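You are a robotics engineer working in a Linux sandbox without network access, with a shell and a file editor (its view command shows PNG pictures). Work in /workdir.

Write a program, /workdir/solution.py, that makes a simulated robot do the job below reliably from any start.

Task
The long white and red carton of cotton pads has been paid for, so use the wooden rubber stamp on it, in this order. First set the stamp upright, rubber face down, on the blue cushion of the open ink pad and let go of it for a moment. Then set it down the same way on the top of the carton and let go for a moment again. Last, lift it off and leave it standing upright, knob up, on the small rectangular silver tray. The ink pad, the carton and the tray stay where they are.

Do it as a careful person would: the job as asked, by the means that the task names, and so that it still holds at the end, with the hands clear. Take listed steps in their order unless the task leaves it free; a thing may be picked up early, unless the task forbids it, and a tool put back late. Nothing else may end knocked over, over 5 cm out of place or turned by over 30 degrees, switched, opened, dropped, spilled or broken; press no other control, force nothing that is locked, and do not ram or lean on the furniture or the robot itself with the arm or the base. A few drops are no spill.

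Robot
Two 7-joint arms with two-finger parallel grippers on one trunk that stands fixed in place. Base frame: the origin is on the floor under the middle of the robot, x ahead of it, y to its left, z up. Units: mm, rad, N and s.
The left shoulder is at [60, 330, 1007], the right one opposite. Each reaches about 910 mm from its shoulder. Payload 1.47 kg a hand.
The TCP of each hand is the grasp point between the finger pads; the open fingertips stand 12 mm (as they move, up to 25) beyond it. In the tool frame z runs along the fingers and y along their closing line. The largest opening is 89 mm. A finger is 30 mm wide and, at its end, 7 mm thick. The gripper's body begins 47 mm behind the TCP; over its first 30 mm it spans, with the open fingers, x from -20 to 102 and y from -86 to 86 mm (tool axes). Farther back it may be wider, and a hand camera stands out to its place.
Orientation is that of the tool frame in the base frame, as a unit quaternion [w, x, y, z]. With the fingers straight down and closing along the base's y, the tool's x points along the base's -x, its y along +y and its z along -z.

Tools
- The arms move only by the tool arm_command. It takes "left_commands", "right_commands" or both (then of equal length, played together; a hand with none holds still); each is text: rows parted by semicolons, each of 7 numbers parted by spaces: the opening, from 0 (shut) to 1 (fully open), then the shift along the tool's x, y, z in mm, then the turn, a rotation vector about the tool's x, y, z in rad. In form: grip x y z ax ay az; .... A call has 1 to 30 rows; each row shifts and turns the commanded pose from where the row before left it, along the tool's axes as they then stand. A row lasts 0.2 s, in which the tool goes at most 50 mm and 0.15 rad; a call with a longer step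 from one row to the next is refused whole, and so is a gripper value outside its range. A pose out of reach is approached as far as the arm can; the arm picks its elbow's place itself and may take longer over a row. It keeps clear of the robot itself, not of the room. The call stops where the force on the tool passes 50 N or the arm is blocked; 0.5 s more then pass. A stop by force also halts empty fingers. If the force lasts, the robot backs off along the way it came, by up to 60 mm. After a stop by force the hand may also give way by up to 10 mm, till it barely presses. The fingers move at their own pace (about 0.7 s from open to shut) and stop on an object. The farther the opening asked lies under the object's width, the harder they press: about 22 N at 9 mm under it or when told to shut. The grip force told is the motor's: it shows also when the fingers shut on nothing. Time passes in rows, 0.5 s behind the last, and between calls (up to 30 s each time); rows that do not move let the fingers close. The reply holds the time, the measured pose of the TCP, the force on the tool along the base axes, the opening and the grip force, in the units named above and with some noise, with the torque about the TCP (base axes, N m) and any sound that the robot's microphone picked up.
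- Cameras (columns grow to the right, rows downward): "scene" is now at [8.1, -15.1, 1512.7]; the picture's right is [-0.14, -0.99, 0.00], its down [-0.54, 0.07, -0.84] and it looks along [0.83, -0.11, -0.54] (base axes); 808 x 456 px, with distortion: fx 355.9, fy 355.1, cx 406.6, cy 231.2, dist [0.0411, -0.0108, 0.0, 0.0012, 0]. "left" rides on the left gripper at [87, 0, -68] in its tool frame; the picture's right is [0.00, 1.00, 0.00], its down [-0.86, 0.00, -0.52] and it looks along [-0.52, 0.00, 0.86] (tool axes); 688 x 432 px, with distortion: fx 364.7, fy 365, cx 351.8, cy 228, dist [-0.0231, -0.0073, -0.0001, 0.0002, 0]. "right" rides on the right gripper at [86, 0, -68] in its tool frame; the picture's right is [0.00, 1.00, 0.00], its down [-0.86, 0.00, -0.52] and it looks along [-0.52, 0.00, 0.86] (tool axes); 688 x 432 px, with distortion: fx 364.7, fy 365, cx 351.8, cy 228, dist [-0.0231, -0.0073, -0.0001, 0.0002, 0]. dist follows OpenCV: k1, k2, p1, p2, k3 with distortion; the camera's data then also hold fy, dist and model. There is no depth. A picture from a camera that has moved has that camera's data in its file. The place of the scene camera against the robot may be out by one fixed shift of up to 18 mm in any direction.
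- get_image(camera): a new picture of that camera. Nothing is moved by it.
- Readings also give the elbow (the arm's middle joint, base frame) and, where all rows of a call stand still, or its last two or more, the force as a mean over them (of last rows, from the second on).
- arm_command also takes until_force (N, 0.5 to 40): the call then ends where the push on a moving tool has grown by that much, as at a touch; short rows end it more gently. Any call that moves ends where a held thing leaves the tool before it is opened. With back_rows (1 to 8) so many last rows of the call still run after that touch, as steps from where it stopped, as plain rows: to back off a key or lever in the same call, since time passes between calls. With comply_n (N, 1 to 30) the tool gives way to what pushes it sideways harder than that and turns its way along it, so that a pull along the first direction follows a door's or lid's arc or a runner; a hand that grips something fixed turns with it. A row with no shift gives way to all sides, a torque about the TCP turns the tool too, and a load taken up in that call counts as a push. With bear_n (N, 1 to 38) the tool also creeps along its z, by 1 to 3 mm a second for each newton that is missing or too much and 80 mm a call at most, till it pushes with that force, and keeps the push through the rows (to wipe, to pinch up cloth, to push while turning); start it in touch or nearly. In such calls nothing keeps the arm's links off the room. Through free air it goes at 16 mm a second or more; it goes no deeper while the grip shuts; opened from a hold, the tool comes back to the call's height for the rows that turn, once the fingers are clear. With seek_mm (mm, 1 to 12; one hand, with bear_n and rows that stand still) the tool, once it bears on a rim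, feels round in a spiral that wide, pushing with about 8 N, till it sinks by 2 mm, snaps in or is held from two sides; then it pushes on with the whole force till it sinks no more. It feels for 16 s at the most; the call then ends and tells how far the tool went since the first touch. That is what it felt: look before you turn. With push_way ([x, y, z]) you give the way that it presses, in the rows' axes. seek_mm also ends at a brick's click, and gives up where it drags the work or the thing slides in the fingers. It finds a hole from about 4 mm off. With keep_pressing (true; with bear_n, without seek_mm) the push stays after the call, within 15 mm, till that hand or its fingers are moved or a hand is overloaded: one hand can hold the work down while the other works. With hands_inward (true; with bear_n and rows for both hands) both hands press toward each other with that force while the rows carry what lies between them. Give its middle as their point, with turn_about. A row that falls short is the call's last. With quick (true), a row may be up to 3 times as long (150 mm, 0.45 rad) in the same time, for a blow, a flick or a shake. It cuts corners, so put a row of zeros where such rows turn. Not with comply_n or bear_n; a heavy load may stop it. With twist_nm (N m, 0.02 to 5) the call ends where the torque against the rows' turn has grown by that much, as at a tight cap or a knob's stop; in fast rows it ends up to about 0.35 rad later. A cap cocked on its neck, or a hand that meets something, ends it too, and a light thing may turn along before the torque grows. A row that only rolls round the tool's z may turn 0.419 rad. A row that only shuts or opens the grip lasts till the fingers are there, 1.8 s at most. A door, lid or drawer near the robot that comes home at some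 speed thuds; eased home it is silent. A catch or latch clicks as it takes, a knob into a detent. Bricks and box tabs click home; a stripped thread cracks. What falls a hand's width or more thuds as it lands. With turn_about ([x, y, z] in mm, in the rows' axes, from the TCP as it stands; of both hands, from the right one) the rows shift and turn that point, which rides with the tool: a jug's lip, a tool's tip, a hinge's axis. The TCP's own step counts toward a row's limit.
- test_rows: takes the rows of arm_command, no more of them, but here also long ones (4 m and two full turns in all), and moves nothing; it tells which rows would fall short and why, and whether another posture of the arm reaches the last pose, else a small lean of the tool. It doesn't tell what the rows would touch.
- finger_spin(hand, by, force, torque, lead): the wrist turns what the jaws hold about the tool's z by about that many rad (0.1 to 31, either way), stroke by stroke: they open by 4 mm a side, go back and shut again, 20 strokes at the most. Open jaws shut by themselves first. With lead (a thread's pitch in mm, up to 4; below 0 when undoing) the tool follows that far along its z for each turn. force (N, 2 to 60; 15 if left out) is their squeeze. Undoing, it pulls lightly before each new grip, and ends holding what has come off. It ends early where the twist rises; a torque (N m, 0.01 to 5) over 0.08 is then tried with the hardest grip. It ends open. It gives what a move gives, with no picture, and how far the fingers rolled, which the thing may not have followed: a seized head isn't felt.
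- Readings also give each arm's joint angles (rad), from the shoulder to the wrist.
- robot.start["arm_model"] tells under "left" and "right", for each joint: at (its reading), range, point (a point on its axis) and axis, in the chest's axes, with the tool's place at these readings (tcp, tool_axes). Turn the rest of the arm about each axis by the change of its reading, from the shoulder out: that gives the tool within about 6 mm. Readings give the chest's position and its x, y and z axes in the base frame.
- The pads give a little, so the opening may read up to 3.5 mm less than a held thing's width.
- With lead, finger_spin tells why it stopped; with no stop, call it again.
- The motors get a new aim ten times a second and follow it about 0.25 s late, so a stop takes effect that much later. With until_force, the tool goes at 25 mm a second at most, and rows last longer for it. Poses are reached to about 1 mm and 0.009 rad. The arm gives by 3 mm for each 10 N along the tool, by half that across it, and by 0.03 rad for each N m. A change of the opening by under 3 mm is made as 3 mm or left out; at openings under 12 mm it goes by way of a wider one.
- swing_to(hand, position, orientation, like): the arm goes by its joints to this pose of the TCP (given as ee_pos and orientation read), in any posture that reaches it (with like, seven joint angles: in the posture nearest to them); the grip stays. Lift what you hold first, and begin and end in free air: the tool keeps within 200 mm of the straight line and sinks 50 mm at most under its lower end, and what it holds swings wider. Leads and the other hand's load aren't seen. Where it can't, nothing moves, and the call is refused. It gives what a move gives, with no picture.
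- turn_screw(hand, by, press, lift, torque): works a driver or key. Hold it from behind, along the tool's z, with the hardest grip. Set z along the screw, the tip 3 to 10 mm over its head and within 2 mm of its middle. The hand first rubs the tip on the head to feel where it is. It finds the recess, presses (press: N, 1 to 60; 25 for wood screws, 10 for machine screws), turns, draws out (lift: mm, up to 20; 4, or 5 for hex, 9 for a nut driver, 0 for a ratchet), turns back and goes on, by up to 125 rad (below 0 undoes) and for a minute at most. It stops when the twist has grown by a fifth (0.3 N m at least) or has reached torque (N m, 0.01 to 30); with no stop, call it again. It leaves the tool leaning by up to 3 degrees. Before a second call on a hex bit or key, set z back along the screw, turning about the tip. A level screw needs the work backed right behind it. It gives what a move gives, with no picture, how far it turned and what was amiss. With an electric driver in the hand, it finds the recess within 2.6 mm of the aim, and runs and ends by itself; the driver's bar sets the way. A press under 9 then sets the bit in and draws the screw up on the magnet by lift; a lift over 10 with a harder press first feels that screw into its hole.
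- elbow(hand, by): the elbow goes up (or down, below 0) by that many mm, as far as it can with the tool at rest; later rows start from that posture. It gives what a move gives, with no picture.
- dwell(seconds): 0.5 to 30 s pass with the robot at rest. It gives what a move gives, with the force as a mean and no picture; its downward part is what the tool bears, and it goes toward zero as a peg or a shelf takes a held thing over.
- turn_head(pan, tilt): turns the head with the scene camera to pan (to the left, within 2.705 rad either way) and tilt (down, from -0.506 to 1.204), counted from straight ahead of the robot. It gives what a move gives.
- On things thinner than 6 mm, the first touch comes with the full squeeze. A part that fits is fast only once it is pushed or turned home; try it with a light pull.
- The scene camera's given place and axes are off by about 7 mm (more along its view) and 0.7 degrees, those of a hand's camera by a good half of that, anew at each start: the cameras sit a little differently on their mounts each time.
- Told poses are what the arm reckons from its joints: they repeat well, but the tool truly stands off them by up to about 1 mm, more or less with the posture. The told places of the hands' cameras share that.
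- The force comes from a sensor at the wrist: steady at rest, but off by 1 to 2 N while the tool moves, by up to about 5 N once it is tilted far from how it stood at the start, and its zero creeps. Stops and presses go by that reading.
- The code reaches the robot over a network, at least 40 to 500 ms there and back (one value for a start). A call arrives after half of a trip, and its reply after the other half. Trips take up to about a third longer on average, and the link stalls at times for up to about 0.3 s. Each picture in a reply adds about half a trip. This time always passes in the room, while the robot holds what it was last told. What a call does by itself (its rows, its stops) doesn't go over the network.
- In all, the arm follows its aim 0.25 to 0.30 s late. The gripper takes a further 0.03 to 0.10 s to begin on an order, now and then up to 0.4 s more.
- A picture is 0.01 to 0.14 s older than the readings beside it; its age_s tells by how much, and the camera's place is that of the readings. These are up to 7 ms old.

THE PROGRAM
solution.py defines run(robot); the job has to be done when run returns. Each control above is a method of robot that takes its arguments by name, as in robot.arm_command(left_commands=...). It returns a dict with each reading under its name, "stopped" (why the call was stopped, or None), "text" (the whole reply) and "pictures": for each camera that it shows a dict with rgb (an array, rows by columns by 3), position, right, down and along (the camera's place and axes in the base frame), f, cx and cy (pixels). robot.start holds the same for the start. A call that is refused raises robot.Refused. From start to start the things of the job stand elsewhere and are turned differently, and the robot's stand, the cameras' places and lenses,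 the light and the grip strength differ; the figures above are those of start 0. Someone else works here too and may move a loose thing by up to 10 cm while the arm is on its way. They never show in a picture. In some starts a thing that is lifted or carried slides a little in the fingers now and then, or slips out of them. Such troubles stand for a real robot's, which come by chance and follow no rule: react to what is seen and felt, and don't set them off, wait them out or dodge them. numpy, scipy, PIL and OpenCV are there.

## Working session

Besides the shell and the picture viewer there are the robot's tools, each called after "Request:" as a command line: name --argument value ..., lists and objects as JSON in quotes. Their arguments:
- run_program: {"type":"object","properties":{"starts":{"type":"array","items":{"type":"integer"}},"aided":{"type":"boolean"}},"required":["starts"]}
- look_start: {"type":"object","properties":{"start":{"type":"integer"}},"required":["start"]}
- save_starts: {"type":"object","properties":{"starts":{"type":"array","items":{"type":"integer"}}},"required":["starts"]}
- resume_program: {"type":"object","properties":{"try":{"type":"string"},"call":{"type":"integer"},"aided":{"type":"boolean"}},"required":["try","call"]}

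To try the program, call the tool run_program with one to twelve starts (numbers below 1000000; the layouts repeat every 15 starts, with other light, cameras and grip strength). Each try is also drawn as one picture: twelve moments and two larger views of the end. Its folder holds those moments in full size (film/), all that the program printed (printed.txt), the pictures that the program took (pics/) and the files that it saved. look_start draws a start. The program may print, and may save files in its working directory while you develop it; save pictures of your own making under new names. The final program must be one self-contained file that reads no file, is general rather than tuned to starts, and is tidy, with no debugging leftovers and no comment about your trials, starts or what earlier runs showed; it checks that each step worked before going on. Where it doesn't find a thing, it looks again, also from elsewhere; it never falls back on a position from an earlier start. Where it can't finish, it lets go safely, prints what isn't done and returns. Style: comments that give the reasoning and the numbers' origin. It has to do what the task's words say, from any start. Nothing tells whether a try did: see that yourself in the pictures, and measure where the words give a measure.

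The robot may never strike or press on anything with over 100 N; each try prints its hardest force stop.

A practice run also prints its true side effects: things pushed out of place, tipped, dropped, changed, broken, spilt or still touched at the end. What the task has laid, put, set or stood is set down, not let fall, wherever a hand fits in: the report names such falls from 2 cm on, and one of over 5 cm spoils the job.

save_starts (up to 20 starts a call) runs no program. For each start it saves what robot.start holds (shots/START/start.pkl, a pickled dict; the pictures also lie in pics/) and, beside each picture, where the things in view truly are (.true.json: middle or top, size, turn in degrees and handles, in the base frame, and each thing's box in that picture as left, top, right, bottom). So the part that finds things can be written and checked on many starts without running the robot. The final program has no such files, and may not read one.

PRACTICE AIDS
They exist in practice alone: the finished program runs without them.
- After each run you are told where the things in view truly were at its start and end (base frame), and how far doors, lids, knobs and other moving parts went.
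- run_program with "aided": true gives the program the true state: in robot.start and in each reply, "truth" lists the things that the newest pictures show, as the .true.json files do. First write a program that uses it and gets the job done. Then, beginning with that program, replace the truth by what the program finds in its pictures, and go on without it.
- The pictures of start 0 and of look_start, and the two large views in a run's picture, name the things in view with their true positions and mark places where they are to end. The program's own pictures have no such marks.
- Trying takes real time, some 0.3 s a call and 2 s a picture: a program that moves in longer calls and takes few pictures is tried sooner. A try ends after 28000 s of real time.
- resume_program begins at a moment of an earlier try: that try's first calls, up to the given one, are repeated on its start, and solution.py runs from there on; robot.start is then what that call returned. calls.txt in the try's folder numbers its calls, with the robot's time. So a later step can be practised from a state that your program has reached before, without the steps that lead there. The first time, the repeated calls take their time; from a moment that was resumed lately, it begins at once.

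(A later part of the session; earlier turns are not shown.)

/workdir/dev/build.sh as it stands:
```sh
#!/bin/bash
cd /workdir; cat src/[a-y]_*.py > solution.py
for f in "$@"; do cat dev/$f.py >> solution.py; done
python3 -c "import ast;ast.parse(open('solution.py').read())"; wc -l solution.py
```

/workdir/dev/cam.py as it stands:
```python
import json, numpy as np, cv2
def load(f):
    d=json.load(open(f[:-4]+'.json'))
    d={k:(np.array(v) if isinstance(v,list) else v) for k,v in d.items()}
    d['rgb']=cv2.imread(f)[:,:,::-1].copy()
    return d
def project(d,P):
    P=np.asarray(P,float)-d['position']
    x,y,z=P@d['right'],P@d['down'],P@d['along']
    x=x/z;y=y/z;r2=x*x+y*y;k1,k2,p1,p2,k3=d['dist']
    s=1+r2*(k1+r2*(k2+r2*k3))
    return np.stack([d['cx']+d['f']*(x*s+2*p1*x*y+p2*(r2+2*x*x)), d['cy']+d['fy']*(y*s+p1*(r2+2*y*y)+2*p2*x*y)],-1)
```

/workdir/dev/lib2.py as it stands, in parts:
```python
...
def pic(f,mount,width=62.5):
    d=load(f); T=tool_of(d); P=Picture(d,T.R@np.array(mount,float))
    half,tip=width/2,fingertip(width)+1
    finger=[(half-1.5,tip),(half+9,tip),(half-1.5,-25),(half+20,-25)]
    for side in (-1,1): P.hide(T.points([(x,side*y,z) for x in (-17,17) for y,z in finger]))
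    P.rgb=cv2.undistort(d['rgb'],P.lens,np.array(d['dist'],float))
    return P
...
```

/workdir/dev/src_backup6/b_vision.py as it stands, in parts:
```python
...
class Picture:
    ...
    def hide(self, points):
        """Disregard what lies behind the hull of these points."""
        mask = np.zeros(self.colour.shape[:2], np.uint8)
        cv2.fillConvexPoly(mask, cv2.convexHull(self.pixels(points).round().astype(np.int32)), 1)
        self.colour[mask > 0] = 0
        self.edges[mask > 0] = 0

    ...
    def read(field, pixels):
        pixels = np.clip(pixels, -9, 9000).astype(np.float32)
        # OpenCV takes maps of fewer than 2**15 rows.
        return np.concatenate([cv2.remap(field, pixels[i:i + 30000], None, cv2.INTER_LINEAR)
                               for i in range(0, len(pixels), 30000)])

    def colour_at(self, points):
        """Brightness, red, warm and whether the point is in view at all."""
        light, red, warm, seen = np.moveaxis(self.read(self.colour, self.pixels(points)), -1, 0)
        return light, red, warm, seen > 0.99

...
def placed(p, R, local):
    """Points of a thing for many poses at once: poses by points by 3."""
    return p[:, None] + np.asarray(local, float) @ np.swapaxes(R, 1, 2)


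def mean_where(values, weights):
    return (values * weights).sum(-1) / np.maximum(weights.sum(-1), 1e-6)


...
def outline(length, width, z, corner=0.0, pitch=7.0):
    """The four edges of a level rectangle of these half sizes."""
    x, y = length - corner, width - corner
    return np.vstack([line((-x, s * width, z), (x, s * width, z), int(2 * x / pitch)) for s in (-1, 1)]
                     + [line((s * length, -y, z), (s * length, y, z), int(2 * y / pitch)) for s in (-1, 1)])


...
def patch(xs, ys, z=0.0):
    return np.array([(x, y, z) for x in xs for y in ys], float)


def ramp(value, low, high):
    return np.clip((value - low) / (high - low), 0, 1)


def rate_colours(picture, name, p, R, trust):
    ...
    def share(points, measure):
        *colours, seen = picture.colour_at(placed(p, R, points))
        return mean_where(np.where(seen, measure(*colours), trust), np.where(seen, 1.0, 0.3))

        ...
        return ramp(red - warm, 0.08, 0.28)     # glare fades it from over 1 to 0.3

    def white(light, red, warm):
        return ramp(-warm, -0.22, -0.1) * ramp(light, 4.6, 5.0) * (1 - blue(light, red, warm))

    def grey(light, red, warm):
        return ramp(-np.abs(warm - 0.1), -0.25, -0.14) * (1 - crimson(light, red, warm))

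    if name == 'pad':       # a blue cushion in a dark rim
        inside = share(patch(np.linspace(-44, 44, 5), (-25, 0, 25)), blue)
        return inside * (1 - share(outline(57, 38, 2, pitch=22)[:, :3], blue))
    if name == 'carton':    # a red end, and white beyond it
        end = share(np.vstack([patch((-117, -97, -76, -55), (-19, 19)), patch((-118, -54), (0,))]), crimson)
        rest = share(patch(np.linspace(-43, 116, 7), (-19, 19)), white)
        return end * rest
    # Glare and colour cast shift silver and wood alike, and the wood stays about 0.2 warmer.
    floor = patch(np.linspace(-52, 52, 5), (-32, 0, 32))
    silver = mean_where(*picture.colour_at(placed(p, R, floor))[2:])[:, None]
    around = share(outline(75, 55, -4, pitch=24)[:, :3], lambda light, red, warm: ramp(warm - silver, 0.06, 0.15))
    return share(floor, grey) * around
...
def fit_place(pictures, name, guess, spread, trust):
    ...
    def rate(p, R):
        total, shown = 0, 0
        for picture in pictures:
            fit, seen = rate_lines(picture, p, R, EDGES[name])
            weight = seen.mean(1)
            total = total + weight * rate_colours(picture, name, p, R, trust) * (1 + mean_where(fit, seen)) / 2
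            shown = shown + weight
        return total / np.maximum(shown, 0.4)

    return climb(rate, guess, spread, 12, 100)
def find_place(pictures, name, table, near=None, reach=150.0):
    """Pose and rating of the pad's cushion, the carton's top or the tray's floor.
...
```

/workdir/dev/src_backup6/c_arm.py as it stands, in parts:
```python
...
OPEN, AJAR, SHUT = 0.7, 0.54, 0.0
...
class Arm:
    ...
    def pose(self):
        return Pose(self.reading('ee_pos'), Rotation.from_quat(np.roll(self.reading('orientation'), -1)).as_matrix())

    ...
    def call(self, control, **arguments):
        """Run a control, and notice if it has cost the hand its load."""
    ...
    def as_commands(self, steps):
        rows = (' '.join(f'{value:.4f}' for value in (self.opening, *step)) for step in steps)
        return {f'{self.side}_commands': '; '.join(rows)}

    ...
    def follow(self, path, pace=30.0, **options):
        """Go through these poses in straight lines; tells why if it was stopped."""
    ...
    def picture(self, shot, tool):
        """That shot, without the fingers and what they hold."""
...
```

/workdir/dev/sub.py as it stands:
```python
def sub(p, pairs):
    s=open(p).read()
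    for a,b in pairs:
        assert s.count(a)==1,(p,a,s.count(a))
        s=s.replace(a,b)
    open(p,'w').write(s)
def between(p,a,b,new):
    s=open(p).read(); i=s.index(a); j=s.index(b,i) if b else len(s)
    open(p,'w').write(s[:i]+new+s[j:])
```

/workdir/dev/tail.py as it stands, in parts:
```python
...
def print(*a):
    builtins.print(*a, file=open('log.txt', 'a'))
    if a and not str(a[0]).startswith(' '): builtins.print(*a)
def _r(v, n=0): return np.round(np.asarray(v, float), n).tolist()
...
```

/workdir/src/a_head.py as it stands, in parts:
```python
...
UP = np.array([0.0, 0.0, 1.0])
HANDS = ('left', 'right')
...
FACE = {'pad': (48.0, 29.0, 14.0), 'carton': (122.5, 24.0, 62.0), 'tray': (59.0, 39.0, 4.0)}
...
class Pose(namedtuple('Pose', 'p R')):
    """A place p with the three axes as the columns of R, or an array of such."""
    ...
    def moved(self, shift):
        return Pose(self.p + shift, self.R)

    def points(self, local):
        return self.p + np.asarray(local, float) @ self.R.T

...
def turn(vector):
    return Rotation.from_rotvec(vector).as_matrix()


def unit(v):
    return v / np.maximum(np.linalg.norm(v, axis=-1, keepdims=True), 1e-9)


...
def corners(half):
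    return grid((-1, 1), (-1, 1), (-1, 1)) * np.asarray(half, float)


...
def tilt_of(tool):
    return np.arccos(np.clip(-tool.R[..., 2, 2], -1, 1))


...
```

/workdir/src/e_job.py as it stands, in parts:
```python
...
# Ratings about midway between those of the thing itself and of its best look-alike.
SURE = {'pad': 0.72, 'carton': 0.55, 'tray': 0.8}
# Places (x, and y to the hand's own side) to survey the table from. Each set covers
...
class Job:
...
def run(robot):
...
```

View /tmp/a.png

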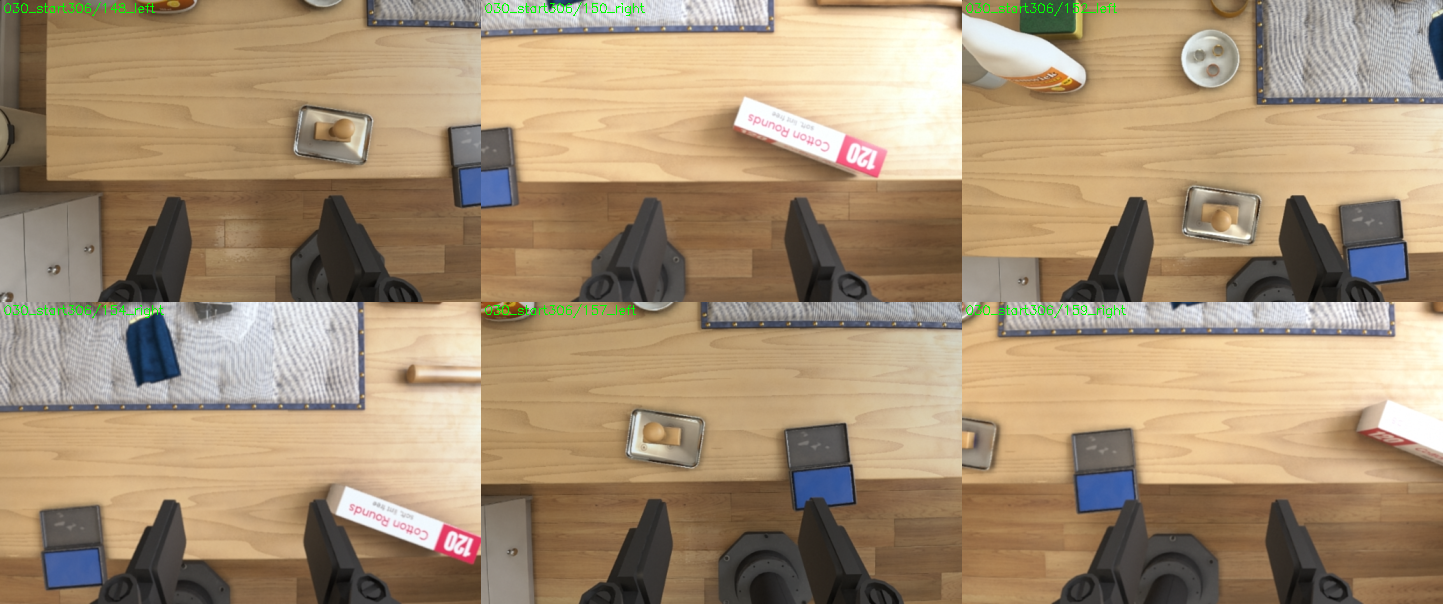

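```bash
cd /workdir; cat > dev/alike.py <<'E'
exec(open('/workdir/dev/lib2.py').read())
import re
from multiprocessing import Pool
names=sys.argv[1].split(',')
TRUE={'pad':'ink pad','carton':'cotton pad carton','tray':'silver tray'}
def one(run):
    t=open(run+'/log.txt').read()
    mounts=dict(zip(HANDS,[eval(x) for x in re.findall(r"mount_shift (\[.*?\])",t)]))
    table=float(re.search(r"table_height (\S+)",t)[1])
    files=sorted(f for f in glob.glob(run+'/pics/*.png') if not f.split('/')[-1].startswith('000'))[:6]
    out=[run[5:],round(table,1)]
    for n in names:
        P=[pic(f,mounts[f.split('_')[-1][:-4]],88.8) for f in files]
        a=find_place(P,n,table)
        for p in P: p.hide(a[0].points(corners([FACE[n][0]+12,FACE[n][1]+12,8])))
        b=find_place(P,n,table)
        out+=[n,round(a[1],2),round(a[0].p[2]-table-FACE[n][2]),'|',round(b[1],2)]+([] if b[0] is None else [np.round(b[0].p-[0,0,table+FACE[n][2]]).astype(int).tolist()])
    return out
runs=sorted(sum([glob.glob(a) for a in sys.argv[2:]],[]))
with Pool(2) as p:
    for o in p.imap(one,runs): print(*o,flush=True)
E
time python3 dev/alike.py pad 'runs/018*' 'runs/023*' 'runs/025*'
```

```text
018_start200 803.0 pad 1.09 -2 | 0.53 [917, -35, -1]
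018_start201 804.7 pad 0.94 -5 | 0.87 [901, -148, 28]
018_start202 801.6 pad 1.06 -2 | 0.74 [904, -100, 34]
018_start203 805.4 pad 1.09 -5 | 0.51 [867, -79, -10]
018_start204 806.7 pad 1.03 -7 | 0.5 [850, -154, -11]
018_start205 805.0 pad 1.01 -2 | 0.79 [897, -148, 46]
018_start206 800.6 pad 1.11 0 | 0.5 [947, -155, 9]
018_start207 806.3 pad 1.07 -7 | 0.46 [868, -25, -8]
018_start208 801.7 pad 1.03 2 | 0.89 [895, -105, 44]
018_start209 805.7 pad 1.04 -3 | 0.54 [865, -82, -8]
018_start210 800.8 pad 1.06 0 | 0.57 [960, -29, -1]
018_start211 804.2 pad 1.04 -3 | 0.89 [898, -149, 31]
023_start212 807.4 pad 1.09 -3 | 0.52 [867, -35, -3]
023_start213 804.5 pad 1.07 -4 | 0.51 [846, -152, -4]
023_start214 801.0 pad 1.09 -3 | 0.67 [961, -78, -6]
023_start215 800.6 pad 1.08 1 | 0.54 [915, -34, 8]
023_start216 801.2 pad 0.99 7 | 0.81 [898, -150, 47]
023_start217 803.4 pad 1.05 -3 | 0.55 [913, -82, -4]
023_start218 805.8 pad 1.07 -5 | 0.53 [863, -73, -4]
023_start219 803.7 pad 1.03 -1 | 0.5 [843, -150, -2]
023_start220 802.8 pad 0.99 0 | 0.9 [900, -147, 36]
023_start221 802.5 pad 1.13 -6 | 0.79 [943, -153, 43]
023_start222 803.9 pad 1.07 -4 | 0.49 [866, -40, -9]
023_start223 801.5 pad 1.06 -1 | 0.63 [911, -91, 19]
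025_start306 803.0 pad 0.98 -1 | 0.91 [901, -147, 35]
025_start400 804.4 pad 1.05 -9 | 0.9 [899, -148, 33]
025_start401 800.7 pad 1.13 -4 | 0.62 [963, -141, 2]
025_start402 803.6 pad 1.07 -7 | 0.49 [865, -31, -14]
025_start403 803.2 pad 1.01 1 | 0.57 [916, -80, -2]
025_start404 805.9 pad 1.02 -6 | 0.52 [866, -82, -9]
025_start405 801.8 pad 1.07 -4 | 0.52 [962, -37, -3]
025_start406 804.6 pad 1.05 1 | 0.86 [903, -145, 34]
025_start407 809.9 pad 1.07 -10 | 0.48 [867, -44, -4]
025_start408 801.1 pad 1.08 -3 | 0.48 [848, -150, -4]
025_start409 801.6 pad 1.1 -2 | 0.63 [964, -77, -4]
025_start410 804.3 pad 1.12 -8 | 0.51 [918, -44, -5]
real	3m1.053s
user	5m42.937s
sys	0m10.620s
```

```bash
cd /workdir; python3 - <<'E'
exec(open('dev/sub.py').read())
sub('src/b_vision.py',[("""        return total / np.maximum(shown, 0.4)
""","""        # A smaller thing would fit as well if it floated. The table's height is good to 10 mm.
        return total / np.maximum(shown, 0.4) * ramp(-np.abs(p[:, 2] - guess.p[2]), -20, -10)
""")])
E
time python3 dev/alike.py pad,carton,tray 'runs/018*' 'runs/023*' 'runs/025_start306' 'runs/025_start400' 'runs/025_start406' 'runs/025_start407' > /tmp/alike.txt; cut -c5- /tmp/alike.txt | sed 's/start//; s/, /,/g'
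```

```text
200 803.0 pad 1.09 -2 | 0.53 [917,-35,-1] carton 0.69 -1 | 0.2 [931,-368,7] tray 0.96 -1 | 0.53 [474,790,5]
201 804.7 pad 0.94 -5 | 0.78 [908,-141,10] carton 0.88 -4 | 0.14 [952,-429,-6] tray 1.04 -2 | 0.53 [642,11,4]
202 801.6 pad 1.06 -2 | 0.64 [913,-90,10] carton 0.91 -2 | 0.0 tray 1.07 -3 | 0.57 [736,311,-3]
203 805.4 pad 1.09 -5 | 0.5 [866,-79,-10] carton 0.91 -4 | 0.27 [947,-288,-3] tray 0.99 -4 | 0.59 [854,351,6]
204 806.7 pad 1.03 -7 | 0.5 [850,-152,-10] carton 1.02 -4 | 0.16 [908,-341,-4] tray 1.1 -6 | 0.61 [855,300,5]
205 805.0 pad 1.0 -2 | 0.49 [912,-129,9] carton 0.93 -6 | 0.0 tray 0.99 -1 | 0.58 [692,-118,4]
206 800.6 pad 1.11 0 | 0.44 [949,-153,1] carton 1.07 1 | 0.15 [945,12,9] tray 1.06 1 | 0.65 [957,297,1]
207 806.3 pad 1.07 -7 | 0.46 [868,-25,-8] carton 1.01 -6 | 0.26 [926,-198,3] tray 1.03 -8 | 0.58 [564,-146,-2]
208 801.7 pad 1.03 2 | 0.54 [911,-77,0] carton 1.05 -1 | 0.0 tray 0.97 2 | 0.5 [855,204,-5]
209 805.7 pad 1.04 -3 | 0.54 [865,-82,-7] carton 1.09 -6 | 0.19 [922,-348,9] tray 0.99 -3 | 0.6 [854,344,6]
210 800.8 pad 1.06 0 | 0.57 [962,-31,-4] carton 1.1 0 | 0.14 [953,-338,-5] tray 1.12 0 | 0.65 [956,401,7]
211 804.2 pad 1.04 -3 | 0.81 [907,-142,10] carton 0.98 -4 | 0.23 [854,-455,1] tray 0.92 -3 | 0.52 [645,-96,-3]
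212 807.4 pad 1.09 -3 | 0.52 [867,-35,-3] carton 0.83 -2 | 0.2 [928,-215,-4] tray 1.05 -8 | 0.62 [857,394,2]
213 804.5 pad 1.07 -4 | 0.51 [846,-152,-5] carton 1.03 -4 | 0.22 [941,-274,1] tray 1.02 -5 | 0.61 [854,296,4]
214 801.0 pad 1.09 -3 | 0.67 [960,-78,-5] carton 1.04 0 | 0.0 tray 1.06 -4 | 0.66 [954,351,9]
215 800.6 pad 1.08 1 | 0.54 [915,-34,8] carton 0.93 -1 | 0.0 tray 1.01 3 | 0.61 [654,-117,7]
216 801.2 pad 0.99 7 | 0.58 [912,-143,10] carton 0.86 0 | 0.1 [721,-492,-4] tray 0.95 -3 | 0.51 [641,12,10]
217 803.4 pad 1.05 -3 | 0.53 [919,-84,-8] carton 0.87 -1 | 0.1 [627,-181,-10] tray 1.04 -1 | 0.56 [737,308,-1]
218 805.8 pad 1.07 -5 | 0.53 [863,-73,-4] carton 0.84 -8 | 0.21 [922,-242,2] tray 0.95 -3 | 0.61 [858,349,2]
219 803.7 pad 1.03 -1 | 0.5 [845,-152,-3] carton 1.05 -5 | 0.19 [889,-248,-7] tray 1.06 -3 | 0.58 [853,296,5]
220 802.8 pad 0.99 0 | 0.77 [910,-137,10] carton 0.91 -6 | 0.13 [827,-442,-4] tray 1.08 -1 | 0.57 [906,303,7]
221 802.5 pad 1.13 -6 | 0.64 [957,-142,10] carton 1.08 -3 | 0.0 tray 1.05 -3 | 0.64 [958,301,0]
222 803.9 pad 1.07 -4 | 0.49 [866,-40,-9] carton 1.02 -3 | 0.19 [935,-308,-1] tray 1.06 -5 | 0.59 [852,398,4]
223 801.5 pad 1.06 -1 | 0.55 [914,-86,10] carton 1.07 1 | 0.0 tray 1.0 0 | 0.52 [854,206,-4]
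306 803.0 pad 0.98 -1 | 0.44 [913,-135,10] carton 0.92 -1 | 0.18 [931,-442,0] tray 1.05 -2 | 0.57 [647,16,2]
400 804.4 pad 1.05 -9 | 0.81 [909,-140,10] carton 0.96 -5 | 0.0 tray 1.0 -2 | 0.59 [688,-121,-6]
406 804.6 pad 1.05 1 | 0.59 [915,-143,9] carton 0.92 -2 | 0.21 [859,-378,0] tray 0.97 3 | 0.52 [649,-94,7]
407 809.9 pad 1.07 -9 | 0.48 [870,-40,-10] carton 0.93 -8 | 0.19 [941,-302,4] tray 0.97 -5 | 0.57 [858,395,2]
real	7m15.187s
user	13m36.084s
sys	0m24.477s
```

```bash
cd /workdir; cat > dev/lid.py <<'E'
exec(open('/workdir/dev/lib2.py').read())
import re
from multiprocessing import Pool
CUSH=patch(np.linspace(-44,44,5),(-25,0,25)); LID=patch((-35,0,35),(55,72,89),-10)
def stat(P,face):
    l,r,w,s=P.colour_at(face.points(CUSH)[None])
    if s.mean()<.5: return None
    c=mean_where(l,s)[0]; out=[]
    for side in (1,-1):
        l,r,w,s=P.colour_at(face.points(LID*[1,side,1])[None])
        if s.mean()>.9: out.append((mean_where(l,s)[0]-c,np.sort(l[0]-c)[-2]))
    return min(out) if len(out)==2 else None
def one(run):
    t=open(run+'/log.txt').read()
    mounts=dict(zip(HANDS,[eval(x) for x in re.findall(r"mount_shift (\[.*?\])",t)]))
    table=float(re.search(r"table_height (\S+)",t)[1])
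    m=re.search(r"find_place \('pad', 6, \(\[(.*?)\], 'yaw', (\S+),",t)
    face=Pose(np.array(eval(m[1])),turn(np.radians(float(m[2]))*UP))
    files=sorted(f for f in glob.glob(run+'/pics/*.png') if not f.split('/')[-1].startswith('000'))
    P=[pic(f,mounts[f.split('_')[-1][:-4]],88.8) for f in files[:16]]
    real=[x for x in (stat(p,face) for p in P) if x]
    P=P[:6]
    b=find_place(P,'pad',table,np.array([910,-100,0]),110)
    fake=[x for x in (stat(p,b[0]) for p in P) if x] if b[0] is not None else []
    return run[5:],np.round(np.max(real,0),2),np.round(np.min(real,0)[0],2),round(b[1],2),np.round([f[0] for f in fake],2)
runs=sorted(sum([glob.glob(a) for a in sys.argv[1:]],[]))
with Pool(2) as p:
    for o in p.imap(one,runs): print(*o,flush=True)
E
time python3 dev/lid.py 'runs/018*' 'runs/023*' 'runs/025*'
```

```text
018_start200 [0.27 0.5 ] -0.03 0.53 [1.2]
018_start201 [-0.05  0.14] -0.18 0.77 [1.18]
018_start202 [0.09 0.16] -0.05 0.64 [1.15]
018_start203 [0.13 0.22] -0.35 0.5 [0.35]
018_start204 [-0.08  0.16] -0.47 0.5 [0.29]
018_start205 [0.13 0.27] -0.01 0.53 [1.14]
018_start206 [0.37 0.43] -0.5 0.49 []
018_start207 [0.21 0.27] -0.24 0.46 [1.18]
018_start208 [0.13 0.22] -0.28 0.54 [1.21]
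018_start209 [0.09 0.24] -0.07 0.54 [1.16]
018_start210 [0.3  0.52] -0.07 0.57 []
018_start211 [0.22 0.25] -0.09 0.81 [1.14]
023_start212 [0.16 0.42] -0.1 0.52 [1.1]
023_start213 [0.22 0.65] -0.07 0.51 [0.37]
023_start214 [0.25 0.3 ] -0.08 0.67 []
023_start215 [0.17 0.26] -0.38 0.52 [1.14]
023_start216 [-0.01  0.15] -0.33 0.58 [1.1]
023_start217 [0.12 0.52] -0.04 0.55 [1.17]
023_start218 [0.29 0.38] -0.18 0.53 [1.18]
023_start219 [-0.26  0.17] -0.81 0.5 [0.3]
023_start220 [0.33 0.58] -0.14 0.77 [1.13]
023_start221 [0.18 0.35] -0.13 0.63 []
023_start222 [0.28 0.38] -0.05 0.49 [1.07]
023_start223 [0.43 0.47] -0.32 0.54 [1.12]
025_start306 [-0.    0.15] -0.23 0.59 [1.13]
025_start400 [0.14 0.18] -0.05 0.81 [1.16]
025_start401 [0.1  0.21] -0.3 0.62 []
025_start402 [0.33 0.56] -0.0 0.47 [1.14]
025_start403 [0.39 0.43] -0.32 0.57 [1.14]
025_start404 [0.29 0.31] -0.25 0.52 [1.14]
025_start405 [0.3  0.58] -0.09 0.52 []
025_start406 [0.2  0.23] -0.04 0.54 [1.15]
025_start407 [0.02 0.31] -0.34 0.48 [1.11]
025_start408 [0.02 0.5 ] -0.06 0.48 [0.27]
025_start409 [0.11 0.21] -0.16 0.63 []
025_start410 [0.1  0.17] -0.41 0.5 [1.12]
real	1m8.726s
user	2m10.533s
sys	0m2.487s
```

```bash
cd /workdir; python3 - <<'E'
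exec(open('dev/sub.py').read())
sub('src/b_vision.py',[("""    if name == 'pad':       # a blue cushion in a dark rim
        inside = share(patch(np.linspace(-44, 44, 5), (-25, 0, 25)), blue)
        return inside * (1 - share(outline(57, 38, 2, pitch=22)[:, :3], blue))
""","""    if name == 'pad':       # a blue cushion in a dark rim, with the dark lid on one side
        cushion = patch(np.linspace(-44, 44, 5), (-25, 0, 25))
        light, _, _, seen = picture.colour_at(placed(p, R, cushion))
        sides = [picture.colour_at(placed(p, R, patch((-35, 0, 35), (55 * s, 89 * s), -10)))[0] for s in (-1, 1)]
        # The lid is up to 0.45 lighter than the cushion; the mat is 1.1 lighter than the blue pouch on it.
        lidless = ramp(np.array(sides) - mean_where(light, seen)[:, None], 0.6, 0.9).mean(2).min(0)
        return share(cushion, blue) * (1 - share(outline(57, 38, 2, pitch=22)[:, :3], blue)) * (1 - lidless)
""")])
E
time python3 dev/alike.py pad 'runs/018*' 'runs/023*' 'runs/025*' | cut -c10- | sed 's/, /,/g; s/ pad//' | paste - -
```

```text
200 803.0 1.09 -2 | 0.28 [947,-35,-2]	201 804.7 0.94 -5 | 0.27 [943,-139,-2]
202 801.6 1.06 -2 | 0.4 [906,-65,9]	203 805.4 1.09 -5 | 0.42 [847,-100,-7]
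204 806.7 1.03 -7 | 0.44 [850,-154,-10]	205 805.0 1.01 -2 | 0.32 [945,-132,0]
206 800.6 1.11 0 | 0.51 [946,-155,9]	207 806.3 1.07 -7 | 0.36 [845,-29,-6]
208 801.7 1.03 2 | 0.39 [908,-66,10]	209 805.7 1.04 -3 | 0.41 [844,-104,-5]
210 800.8 1.06 0 | 0.38 [946,-53,-3]	211 804.2 1.04 -3 | 0.25 [935,-124,1]
212 807.4 1.09 -3 | 0.34 [843,-50,1]	213 804.5 1.07 -4 | 0.44 [846,-152,-5]
214 801.0 1.09 -3 | 0.49 [958,-71,3]	215 800.6 1.08 1 | 0.32 [909,-17,10]
216 801.2 0.99 7 | 0.3 [942,-135,3]	217 803.4 1.05 -3 | 0.33 [943,-89,-2]
218 805.8 1.07 -5 | 0.41 [849,-99,-8]	219 803.7 1.03 -1 | 0.44 [843,-150,-2]
220 802.8 0.99 0 | 0.28 [944,-139,-5]	221 802.5 1.13 -6 | 0.45 [945,-156,8]
222 803.9 1.07 -4 | 0.39 [846,-55,-10]	223 801.5 1.06 -1 | 0.38 [910,-66,6]
306 803.0 0.98 -1 | 0.28 [947,-136,-4]	400 804.4 1.05 -9 | 0.28 [938,-122,6]
401 800.7 1.13 -4 | 0.39 [948,-154,2]	402 803.6 1.07 -8 | 0.39 [846,-51,-10]
403 803.2 1.01 1 | 0.33 [943,-90,5]	404 805.9 1.02 -6 | 0.41 [846,-104,-6]
405 801.8 1.07 -4 | 0.39 [949,-51,-2]	406 804.6 1.05 1 | 0.3 [946,-135,2]
407 809.9 1.07 -9 | 0.39 [848,-56,-10]	408 801.1 1.08 -3 | 0.42 [846,-153,-5]
409 801.6 1.1 -2 | 0.43 [959,-70,4]	410 804.3 1.12 -8 | 0.3 [948,-39,-5]
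real	4m18.161s
user	8m7.111s
sys	0m17.019s
```

```bash
cd /workdir; sed -i "s/SURE = {'pad': 0.72, 'carton': 0.55, 'tray': 0.8}/SURE = {'pad': 0.72, 'carton': 0.5, 'tray': 0.8}/" src/e_job.py; cat > dev/tail_topple.py <<'E'


# ---- practice only: tip the stamp over on the pad and on the tray once each
_tipped = set()
_set_down = Job.set_down
_g = [None]
def set_down(self, arm, goal):
    name = self.to_do[0]
    if name != 'carton' and name not in _tipped and np.linalg.norm((goal.p - self.room.places[name].p)[:2]) < 30 and tilt_of(arm.pose) < 0.95:
        _tipped.add(name)
        t = arm.pose
        forward = unit(t.R[:, 2] * [1, 1, 0])
        arm.follow([Pose(t.p + forward * _g[0].uniform(10, 30), t.R @ turn([0, -0.85, 0]))], 15)
        arm.follow([arm.pose.moved(-25 * UP)], 8)
        print('  PRACTICE TIP at', _r(arm.pose.p))
        arm.opening = 0.6
        arm.robot.arm_command(**arm.as_commands([np.zeros(6)]))
        arm.opening = SHUT
        arm.robot.arm_command(**arm.as_commands([np.zeros(6)]))
        arm.call('arm_command', **arm.as_commands([np.zeros(6)]))
    return _set_down(self, arm, goal)
Job.set_down = set_down
_run = run
def run(robot):
    _g[0] = np.random.default_rng(int(abs(robot.start['left_ee_pos'][0] * 1000 + robot.start['right_ee_pos'][1] * 10)))
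    _run(robot)
E
dev/build.sh tail tail_topple
```

```text
1485 solution.py
```

Request:
run_program --starts '[420,421,422,424,426,427,428,431]' --aided true

```text
start 420: the program ran to its end; ended at 269 s after 130 calls; force stops 0; side effects: none; picture: runs/031_start420/film.png
truly, at the start (base frame, mm): rubber stamp middle [758.0, -297.0, 839.0], turned 78.0 degrees; ink pad top [694.0, -6.0, 814.0], turned -16.0 degrees; cotton pad carton middle [645.0, -417.0, 831.0], turned -68.0 degrees; silver tray top [772.0, 187.0, 804.0], turned 13.0 degrees
truly, at the end (base frame, mm): rubber stamp middle [772.0, 186.0, 843.0], turned -122.0 degrees; ink pad top [689.0, -14.0, 814.0], turned -19.0 degrees; cotton pad carton middle [645.0, -417.0, 831.0], turned -68.0 degrees; silver tray top [772.0, 187.0, 804.0], turned 13.0 degrees
truly, parts that move: coil winder crank turns from 0 (shut) to 360 (open) degrees: 0 at the start, 0 to 0 on the way, 0 at the end; copper wire reel turns from 0 (shut) to 360 (open) degrees: 0 at the start, 0 to 0 on the way, 0 at the end; punch case lid turns from 0 (shut) to 105 (open) degrees: -0 at the start, -0 to -0 on the way, -0 at the end
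The stamp stands on the ink pad.
The stamp stands on the carton.
The stamp has slipped out of the right hand.
The stamp stands on the tray.

start 421: the program ran to its end; ended at 207 s after 84 calls; force stops 0; side effects: none; picture: runs/031_start421/film.png
truly, at the start (base frame, mm): rubber stamp middle [663.0, -254.0, 839.0], turned 21.0 degrees; ink pad top [628.0, -23.0, 814.0], turned -166.0 degrees; cotton pad carton middle [773.0, -473.0, 831.0], turned -85.0 degrees; silver tray top [719.0, 146.0, 804.0], turned -90.0 degrees; ink pad middle [637.0, -58.0, 808.0], turned -166.0 degrees
truly, at the end (base frame, mm): rubber stamp middle [731.0, 151.0, 843.0], turned -68.0 degrees; ink pad top [626.0, -23.0, 814.0], turned -165.0 degrees; cotton pad carton middle [773.0, -473.0, 831.0], turned -85.0 degrees; silver tray top [719.0, 146.0, 804.0], turned -90.0 degrees
truly, parts that move: spray bottle trigger turns from 0 (shut) to 20 (open) degrees: -0 at the start, -0 to -0 on the way, -0 at the end; coil winder crank turns from 0 (shut) to 360 (open) degrees: 0 at the start, 0 to 0 on the way, 0 at the end; copper wire reel turns from 0 (shut) to 360 (open) degrees: 0 at the start, 0 to 0 on the way, 0 at the end; punch case lid turns from 0 (shut) to 105 (open) degrees: -0 at the start, -0 to -0 on the way, -0 at the end
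The stamp stands on the ink pad.
The stamp stands on the carton.
The stamp stands on the tray.

start 422: the program ran to its end; ended at 198 s after 86 calls; force stops 0; side effects: none; picture: runs/031_start422/film.png
truly, at the start (base frame, mm): rubber stamp middle [541.0, 25.0, 839.0], turned 146.0 degrees; ink pad top [554.0, 209.0, 814.0], turned -103.0 degrees; cotton pad carton middle [717.0, -112.0, 831.0], turned -90.0 degrees; ink pad middle [589.0, 201.0, 808.0], turned -103.0 degrees
truly, at the end (base frame, mm): rubber stamp middle [698.0, 532.0, 843.0], turned 104.0 degrees; ink pad top [548.0, 201.0, 814.0], turned -101.0 degrees; cotton pad carton middle [717.0, -113.0, 831.0], turned -90.0 degrees; silver tray top [682.0, 524.0, 804.0], turned -82.0 degrees; ink pad middle [583.0, 194.0, 808.0], turned -101.0 degrees; silver display tray middle [682.0, 524.0, 804.0], turned -82.0 degrees
truly, parts that move: spray bottle trigger turns from 0 (shut) to 20 (open) degrees: -0 at the start, -0 to -0 on the way, -0 at the end; coil winder crank turns from 0 (shut) to 360 (open) degrees: 0 at the start, 0 to 0 on the way, 0 at the end; punch case lid turns from 0 (shut) to 105 (open) degrees: -0 at the start, -0 to -0 on the way, -0 at the end; copper wire reel turns from 0 (shut) to 360 (open) degrees: 0 at the start, 0 to 0 on the way, 0 at the end; ultrasonic cleaner lid turns from 0 (shut) to 98 (open) degrees: -0 at the start, -0 to -0 on the way, -0 at the end
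The stamp stands on the ink pad.
The stamp stands on the carton.
The stamp stands on the tray.

start 424: the program ran to its end; ended at 189 s after 92 calls; force stops 0; side effects: none; picture: runs/031_start424/film.png
truly, at the start (base frame, mm): rubber stamp middle [662.0, -235.0, 839.0], turned -167.0 degrees; ink pad top [702.0, 91.0, 814.0], turned 79.0 degrees; cotton pad carton middle [674.0, -477.0, 831.0], turned -113.0 degrees; silver tray top [714.0, 245.0, 804.0], turned 19.0 degrees; ink pad middle [666.0, 98.0, 808.0], turned 79.0 degrees; silver display tray middle [714.0, 245.0, 804.0], turned 19.0 degrees
truly, at the end (base frame, mm): rubber stamp middle [716.0, 249.0, 843.0], turned -11.0 degrees; ink pad top [701.0, 92.0, 814.0], turned 80.0 degrees; cotton pad carton middle [674.0, -477.0, 831.0], turned -113.0 degrees; silver tray top [714.0, 245.0, 804.0], turned 19.0 degrees
truly, parts that move: coil winder crank turns from 0 (shut) to 360 (open) degrees: 0 at the start, 0 to 0 on the way, 0 at the end; copper wire reel turns from 0 (shut) to 360 (open) degrees: 0 at the start, 0 to 0 on the way, 0 at the end
The stamp stands on the ink pad.
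The stamp stands on the carton.
The stamp stands on the tray.

start 426: the program ran to its end; ended at 193 s after 93 calls; force stops 0; side effects: none; picture: runs/031_start426/film.png
truly, at the start (base frame, mm): rubber stamp middle [618.0, -351.0, 839.0], turned 43.0 degrees; ink pad top [577.0, -17.0, 814.0], turned -65.0 degrees; cotton pad carton middle [615.0, -565.0, 831.0], turned 70.0 degrees; silver tray top [618.0, 283.0, 804.0], turned -99.0 degrees; ink pad middle [610.0, -2.0, 808.0], turned -65.0 degrees; silver display tray middle [618.0, 283.0, 804.0], turned -99.0 degrees
truly, at the end (base frame, mm): rubber stamp middle [611.0, 286.0, 843.0], turned 141.0 degrees; ink pad top [575.0, -15.0, 814.0], turned -66.0 degrees; cotton pad carton middle [615.0, -565.0, 831.0], turned 70.0 degrees; silver tray top [618.0, 283.0, 804.0], turned -99.0 degrees; silver display tray middle [618.0, 283.0, 804.0], turned -99.0 degrees
truly, parts that move: coil winder crank turns from 0 (shut) to 360 (open) degrees: 0 at the start, 0 to 0 on the way, 0 at the end; copper wire reel turns from 0 (shut) to 360 (open) degrees: 0 at the start, 0 to 0 on the way, 0 at the end; punch case lid turns from 0 (shut) to 105 (open) degrees: -0 at the start, -0 to -0 on the way, -0 at the end
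The stamp stands on the ink pad.
The stamp stands on the carton.
The stamp stands on the tray.

start 427: the program ran to its end; ended at 275 s after 122 calls; force stops 0; side effects: none; picture: runs/031_start427/film.png
truly, at the start (base frame, mm): rubber stamp middle [596.0, 13.0, 839.0], turned -38.0 degrees; ink pad top [664.0, 284.0, 814.0], turned -72.0 degrees; cotton pad carton middle [626.0, -149.0, 831.0], turned -39.0 degrees; silver tray top [669.0, 450.0, 804.0], turned 171.0 degrees; ink pad middle [698.0, 296.0, 808.0], turned -72.0 degrees; silver display tray middle [669.0, 450.0, 804.0], turned 171.0 degrees
truly, at the end (base frame, mm): rubber stamp middle [670.0, 449.0, 843.0], turned 146.0 degrees; ink pad top [664.0, 285.0, 814.0], turned -72.0 degrees; cotton pad carton middle [626.0, -149.0, 831.0], turned -39.0 degrees; silver tray top [669.0, 450.0, 804.0], turned 171.0 degrees; silver display tray middle [669.0, 450.0, 804.0], turned 171.0 degrees; ink pad middle [698.0, 296.0, 808.0], turned -72.0 degrees
truly, parts that move: ultrasonic cleaner lid turns from 0 (shut) to 98 (open) degrees: -0 at the start, -0 to -0 on the way, -0 at the end; ultrasonic cleaner start key slides from 0 (shut) to 2 (open) mm: -0 at the start, -0 to -0 on the way, -0 at the end; spray bottle trigger turns from 0 (shut) to 20 (open) degrees: -0 at the start, -0 to -0 on the way, -0 at the end
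The stamp has slipped out of the left hand.
The stamp stands on the ink pad.
The stamp stands on the carton.
The stamp has slipped out of the left hand.
The stamp stands on the tray.

start 428: the program ran to its end; ended at 250 s after 104 calls; force stops 0; side effects: none; picture: runs/031_start428/film.png
truly, at the start (base frame, mm): rubber stamp middle [601.0, -294.0, 839.0], turned -169.0 degrees; ink pad top [630.0, -79.0, 814.0], turned 156.0 degrees; cotton pad carton middle [645.0, -587.0, 831.0], turned -87.0 degrees; silver tray top [667.0, 152.0, 804.0], turned -90.0 degrees; ink pad middle [615.0, -112.0, 808.0], turned 156.0 degrees; silver display tray middle [667.0, 152.0, 804.0], turned -90.0 degrees
truly, at the end (base frame, mm): rubber stamp middle [675.0, 153.0, 843.0], turned 101.0 degrees; ink pad top [630.0, -79.0, 814.0], turned 156.0 degrees; cotton pad carton middle [645.0, -588.0, 831.0], turned -87.0 degrees; silver tray top [667.0, 152.0, 804.0], turned -90.0 degrees
truly, parts that move: copper wire reel turns from 0 (shut) to 360 (open) degrees: 0 at the start, 0 to 0 on the way, 0 at the end; coil winder crank turns from 0 (shut) to 360 (open) degrees: 0 at the start, 0 to 0 on the way, 0 at the end; punch case lid turns from 0 (shut) to 105 (open) degrees: -0 at the start, -0 to -0 on the way, -0 at the end; ultrasonic cleaner start key slides from 0 (shut) to 2 (open) mm: -0 at the start, -0 to -0 on the way, -0 at the end
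The stamp has slipped out of the right hand.
The stamp stands on the ink pad.
The stamp stands on the carton.
The stamp stands on the tray.

start 431: the program ran to its end; ended at 211 s after 84 calls; force stops 0; side effects: none; picture: runs/031_start431/film.png
truly, at the start (base frame, mm): rubber stamp middle [614.0, -212.0, 839.0], turned -74.0 degrees; ink pad top [696.0, -61.0, 814.0], turned 92.0 degrees; cotton pad carton middle [768.0, -315.0, 831.0], turned -74.0 degrees; silver tray top [650.0, 189.0, 804.0], turned 164.0 degrees; silver display tray middle [650.0, 189.0, 804.0], turned 164.0 degrees
truly, at the end (base frame, mm): rubber stamp middle [652.0, 183.0, 843.0], turned -48.0 degrees; ink pad top [697.0, -59.0, 814.0], turned 92.0 degrees; cotton pad carton middle [768.0, -315.0, 831.0], turned -74.0 degrees; silver tray top [650.0, 189.0, 804.0], turned 164.0 degrees
truly, parts that move: spray bottle trigger turns from 0 (shut) to 20 (open) degrees: -0 at the start, -0 to -0 on the way, -0 at the end; copper wire reel turns from 0 (shut) to 360 (open) degrees: 0 at the start, 0 to 0 on the way, 0 at the end
The stamp stands on the ink pad.
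The stamp stands on the carton.
The stamp stands on the tray.
```

```bash
cd /workdir; for s in 420 427 428; do grep -A9 "PRACTICE TIP" runs/031_start$s/log.txt | grep "look_down_on" | cut -c1-70 | sed "s/^/$s/"; done; python3 - <<'E'
exec(open('dev/sub.py').read())
sub('dev/tail_topple.py',[("""        arm.opening = SHUT
        arm.robot""","""        arm.readings.update(arm.robot.arm_command(**arm.as_commands([np.r_[12 * UP @ arm.pose.R, 0, 0, 0]] * 4)))
        arm.opening = SHUT
        arm.robot"""),("-0.85","-1.05"),("arm.pose.moved(-25 * UP)], 8)","arm.pose.moved(-35 * UP)], 8)"),("uniform(10, 30)","uniform(0, 25)")])
E
dev/build.sh tail tail_topple
```

```text
420   pic 22 look_down_on [('rubber', [758.0, 133.0, 817.0], -172.0, 94),
420   pic 23 look_down_on [('rubber', [758.0, 133.0, 817.0], -172.0, 94),
427   pic 12 look_down_on [('rubber', [655.0, 300.0, 853.0], -45.0, 0), (
427   pic 13 look_down_on [('rubber', [655.0, 300.0, 853.0], -45.0, 0), (
427   pic 27 look_down_on [('rubber', [632.0, 396.0, 817.0], -11.0, 94), 
427   pic 28 look_down_on [('rubber', [632.0, 396.0, 817.0], -11.0, 94), 
428   pic 12 look_down_on [('rubber', [616.0, -75.0, 853.0], 174.0, 0), (
428   pic 13 look_down_on [('rubber', [616.0, -75.0, 853.0], 174.0, 0), (
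1486 solution.py
```

Request:
run_program --starts '[435,436,437,441,443,446]' --aided true

```text
start 435: the program ran to its end; ended at 258 s after 124 calls; force stops 0; side effects: none; picture: runs/032_start435/film.png
truly, at the start (base frame, mm): rubber stamp middle [758.0, -297.0, 839.0], turned 78.0 degrees; ink pad top [694.0, -6.0, 814.0], turned -16.0 degrees; cotton pad carton middle [645.0, -417.0, 831.0], turned -68.0 degrees; silver tray top [772.0, 187.0, 804.0], turned 13.0 degrees
truly, at the end (base frame, mm): rubber stamp middle [772.0, 185.0, 843.0], turned -168.0 degrees; ink pad top [695.0, -7.0, 814.0], turned -16.0 degrees; cotton pad carton middle [645.0, -417.0, 831.0], turned -68.0 degrees; silver tray top [772.0, 187.0, 804.0], turned 13.0 degrees
truly, parts that move: coil winder crank turns from 0 (shut) to 360 (open) degrees: 0 at the start, 0 to 0 on the way, 0 at the end; copper wire reel turns from 0 (shut) to 360 (open) degrees: 0 at the start, 0 to 0 on the way, 0 at the end; punch case lid turns from 0 (shut) to 105 (open) degrees: -0 at the start, -0 to -0 on the way, -0 at the end
The stamp has slipped out of the right hand.
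The stamp stands on the ink pad.
The stamp stands on the carton.
The stamp has slipped out of the right hand.
The stamp stands on the tray.

start 436: the program ran to its end; ended at 258 s after 123 calls; force stops 0; side effects: none; picture: runs/032_start436/film.png
truly, at the start (base frame, mm): rubber stamp middle [663.0, -254.0, 839.0], turned 21.0 degrees; ink pad top [628.0, -23.0, 814.0], turned -166.0 degrees; cotton pad carton middle [773.0, -473.0, 831.0], turned -85.0 degrees; silver tray top [719.0, 146.0, 804.0], turned -90.0 degrees; ink pad middle [637.0, -58.0, 808.0], turned -166.0 degrees
truly, at the end (base frame, mm): rubber stamp middle [720.0, 145.0, 843.0], turned -89.0 degrees; ink pad top [628.0, -23.0, 814.0], turned -166.0 degrees; cotton pad carton middle [773.0, -474.0, 831.0], turned -85.0 degrees; silver tray top [719.0, 146.0, 804.0], turned -90.0 degrees
truly, parts that move: spray bottle trigger turns from 0 (shut) to 20 (open) degrees: -0 at the start, -0 to -0 on the way, -0 at the end; coil winder crank turns from 0 (shut) to 360 (open) degrees: 0 at the start, 0 to 0 on the way, 0 at the end; copper wire reel turns from 0 (shut) to 360 (open) degrees: 0 at the start, 0 to 0 on the way, 0 at the end; punch guide turns from 0 (shut) to 100 (open) degrees: -0 at the start, -0 to -0 on the way, -0 at the end; punch case lid turns from 0 (shut) to 105 (open) degrees: -0 at the start, -0 to -0 on the way, -0 at the end
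The stamp has slipped out of the right hand.
The stamp stands on the ink pad.
The stamp stands on the carton.
The stamp has slipped out of the right hand.
The stamp stands on the tray.

start 437: the program ran to its end; ended at 264 s after 131 calls; force stops 0; side effects: none; picture: runs/032_start437/film.png
truly, at the start (base frame, mm): rubber stamp middle [541.0, 25.0, 839.0], turned 146.0 degrees; ink pad top [554.0, 209.0, 814.0], turned -103.0 degrees; cotton pad carton middle [717.0, -112.0, 831.0], turned -90.0 degrees; ink pad middle [589.0, 201.0, 808.0], turned -103.0 degrees
truly, at the end (base frame, mm): rubber stamp middle [683.0, 519.0, 843.0], turned 98.0 degrees; ink pad top [555.0, 208.0, 814.0], turned -103.0 degrees; cotton pad carton middle [717.0, -112.0, 831.0], turned -90.0 degrees; silver tray top [682.0, 524.0, 804.0], turned -82.0 degrees; ink pad middle [590.0, 200.0, 808.0], turned -103.0 degrees; silver display tray middle [682.0, 524.0, 804.0], turned -82.0 degrees
truly, parts that move: coil winder crank turns from 0 (shut) to 360 (open) degrees: 0 at the start, 0 to 0 on the way, 0 at the end; punch case lid turns from 0 (shut) to 105 (open) degrees: -0 at the start, -0 to -0 on the way, -0 at the end; ultrasonic cleaner lid turns from 0 (shut) to 98 (open) degrees: -0 at the start, -0 to -0 on the way, -0 at the end
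The stamp has slipped out of the left hand.
The left hand did not arrive: out of reach.
The stamp stands on the ink pad.
The stamp stands on the carton.
The stamp has slipped out of the left hand.
The stamp stands on the tray.

start 441: the program ran to its end; ended at 266 s after 132 calls; force stops 0; side effects: none; picture: runs/032_start441/film.png
truly, at the start (base frame, mm): rubber stamp middle [618.0, -351.0, 839.0], turned 43.0 degrees; ink pad top [577.0, -17.0, 814.0], turned -65.0 degrees; cotton pad carton middle [615.0, -565.0, 831.0], turned 70.0 degrees; silver tray top [618.0, 283.0, 804.0], turned -99.0 degrees; ink pad middle [610.0, -2.0, 808.0], turned -65.0 degrees; silver display tray middle [618.0, 283.0, 804.0], turned -99.0 degrees
truly, at the end (base frame, mm): rubber stamp middle [618.0, 283.0, 843.0], turned 95.0 degrees; ink pad top [577.0, -17.0, 814.0], turned -65.0 degrees; cotton pad carton middle [615.0, -565.0, 831.0], turned 70.0 degrees; silver tray top [618.0, 283.0, 804.0], turned -99.0 degrees; silver display tray middle [618.0, 283.0, 804.0], turned -99.0 degrees
truly, parts that move: coil winder crank turns from 0 (shut) to 360 (open) degrees: 0 at the start, 0 to 0 on the way, 0 at the end; copper wire reel turns from 0 (shut) to 360 (open) degrees: 0 at the start, 0 to 0 on the way, 0 at the end; punch case lid turns from 0 (shut) to 105 (open) degrees: -0 at the start, -0 to -0 on the way, -0 at the end
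The stamp has slipped out of the right hand.
The stamp stands on the ink pad.
The stamp stands on the carton.
The stamp has slipped out of the right hand.
The stamp stands on the tray.

start 443: the program ran to its end; ended at 252 s after 122 calls; force stops 0; side effects: none; picture: runs/032_start443/film.png
truly, at the start (base frame, mm): rubber stamp middle [601.0, -294.0, 839.0], turned -169.0 degrees; ink pad top [630.0, -79.0, 814.0], turned 156.0 degrees; cotton pad carton middle [645.0, -587.0, 831.0], turned -87.0 degrees; silver tray top [667.0, 152.0, 804.0], turned -90.0 degrees
truly, at the end (base frame, mm): rubber stamp middle [668.0, 154.0, 843.0], turned 104.0 degrees; ink pad top [630.0, -79.0, 814.0], turned 156.0 degrees; cotton pad carton middle [645.0, -587.0, 831.0], turned -87.0 degrees; silver tray top [667.0, 152.0, 804.0], turned -90.0 degrees
truly, parts that move: copper wire reel turns from 0 (shut) to 360 (open) degrees: 0 at the start, 0 to 0 on the way, 0 at the end; coil winder crank turns from 0 (shut) to 360 (open) degrees: 0 at the start, 0 to 0 on the way, 0 at the end; punch case lid turns from 0 (shut) to 105 (open) degrees: -0 at the start, -0 to -0 on the way, -0 at the end; punch guide turns from 0 (shut) to 100 (open) degrees: -0 at the start, -0 to -0 on the way, -0 at the end; ultrasonic cleaner start key slides from 0 (shut) to 2 (open) mm: -0 at the start, -0 to -0 on the way, -0 at the end
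The stamp has slipped out of the right hand.
The stamp stands on the ink pad.
The stamp stands on the carton.
The stamp has slipped out of the right hand.
The stamp stands on the tray.

start 446: the program ran to its end; ended at 268 s after 121 calls; force stops 0; side effects: none; picture: runs/032_start446/film.png
truly, at the start (base frame, mm): rubber stamp middle [614.0, -212.0, 839.0], turned -74.0 degrees; ink pad top [696.0, -61.0, 814.0], turned 92.0 degrees; cotton pad carton middle [768.0, -315.0, 831.0], turned -74.0 degrees; silver tray top [650.0, 189.0, 804.0], turned 164.0 degrees; silver display tray middle [650.0, 189.0, 804.0], turned 164.0 degrees
truly, at the end (base frame, mm): rubber stamp middle [649.0, 184.0, 843.0], turned -15.0 degrees; ink pad top [696.0, -61.0, 814.0], turned 92.0 degrees; cotton pad carton middle [768.0, -315.0, 831.0], turned -74.0 degrees; silver tray top [650.0, 189.0, 804.0], turned 164.0 degrees
truly, parts that move: spray bottle trigger turns from 0 (shut) to 20 (open) degrees: -0 at the start, -0 to -0 on the way, -0 at the end; copper wire reel turns from 0 (shut) to 360 (open) degrees: 0 at the start, 0 to 0 on the way, 0 at the end
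The stamp has slipped out of the right hand.
The stamp stands on the ink pad.
The stamp stands on the carton.
The stamp has slipped out of the right hand.
The stamp stands on the tray.
```

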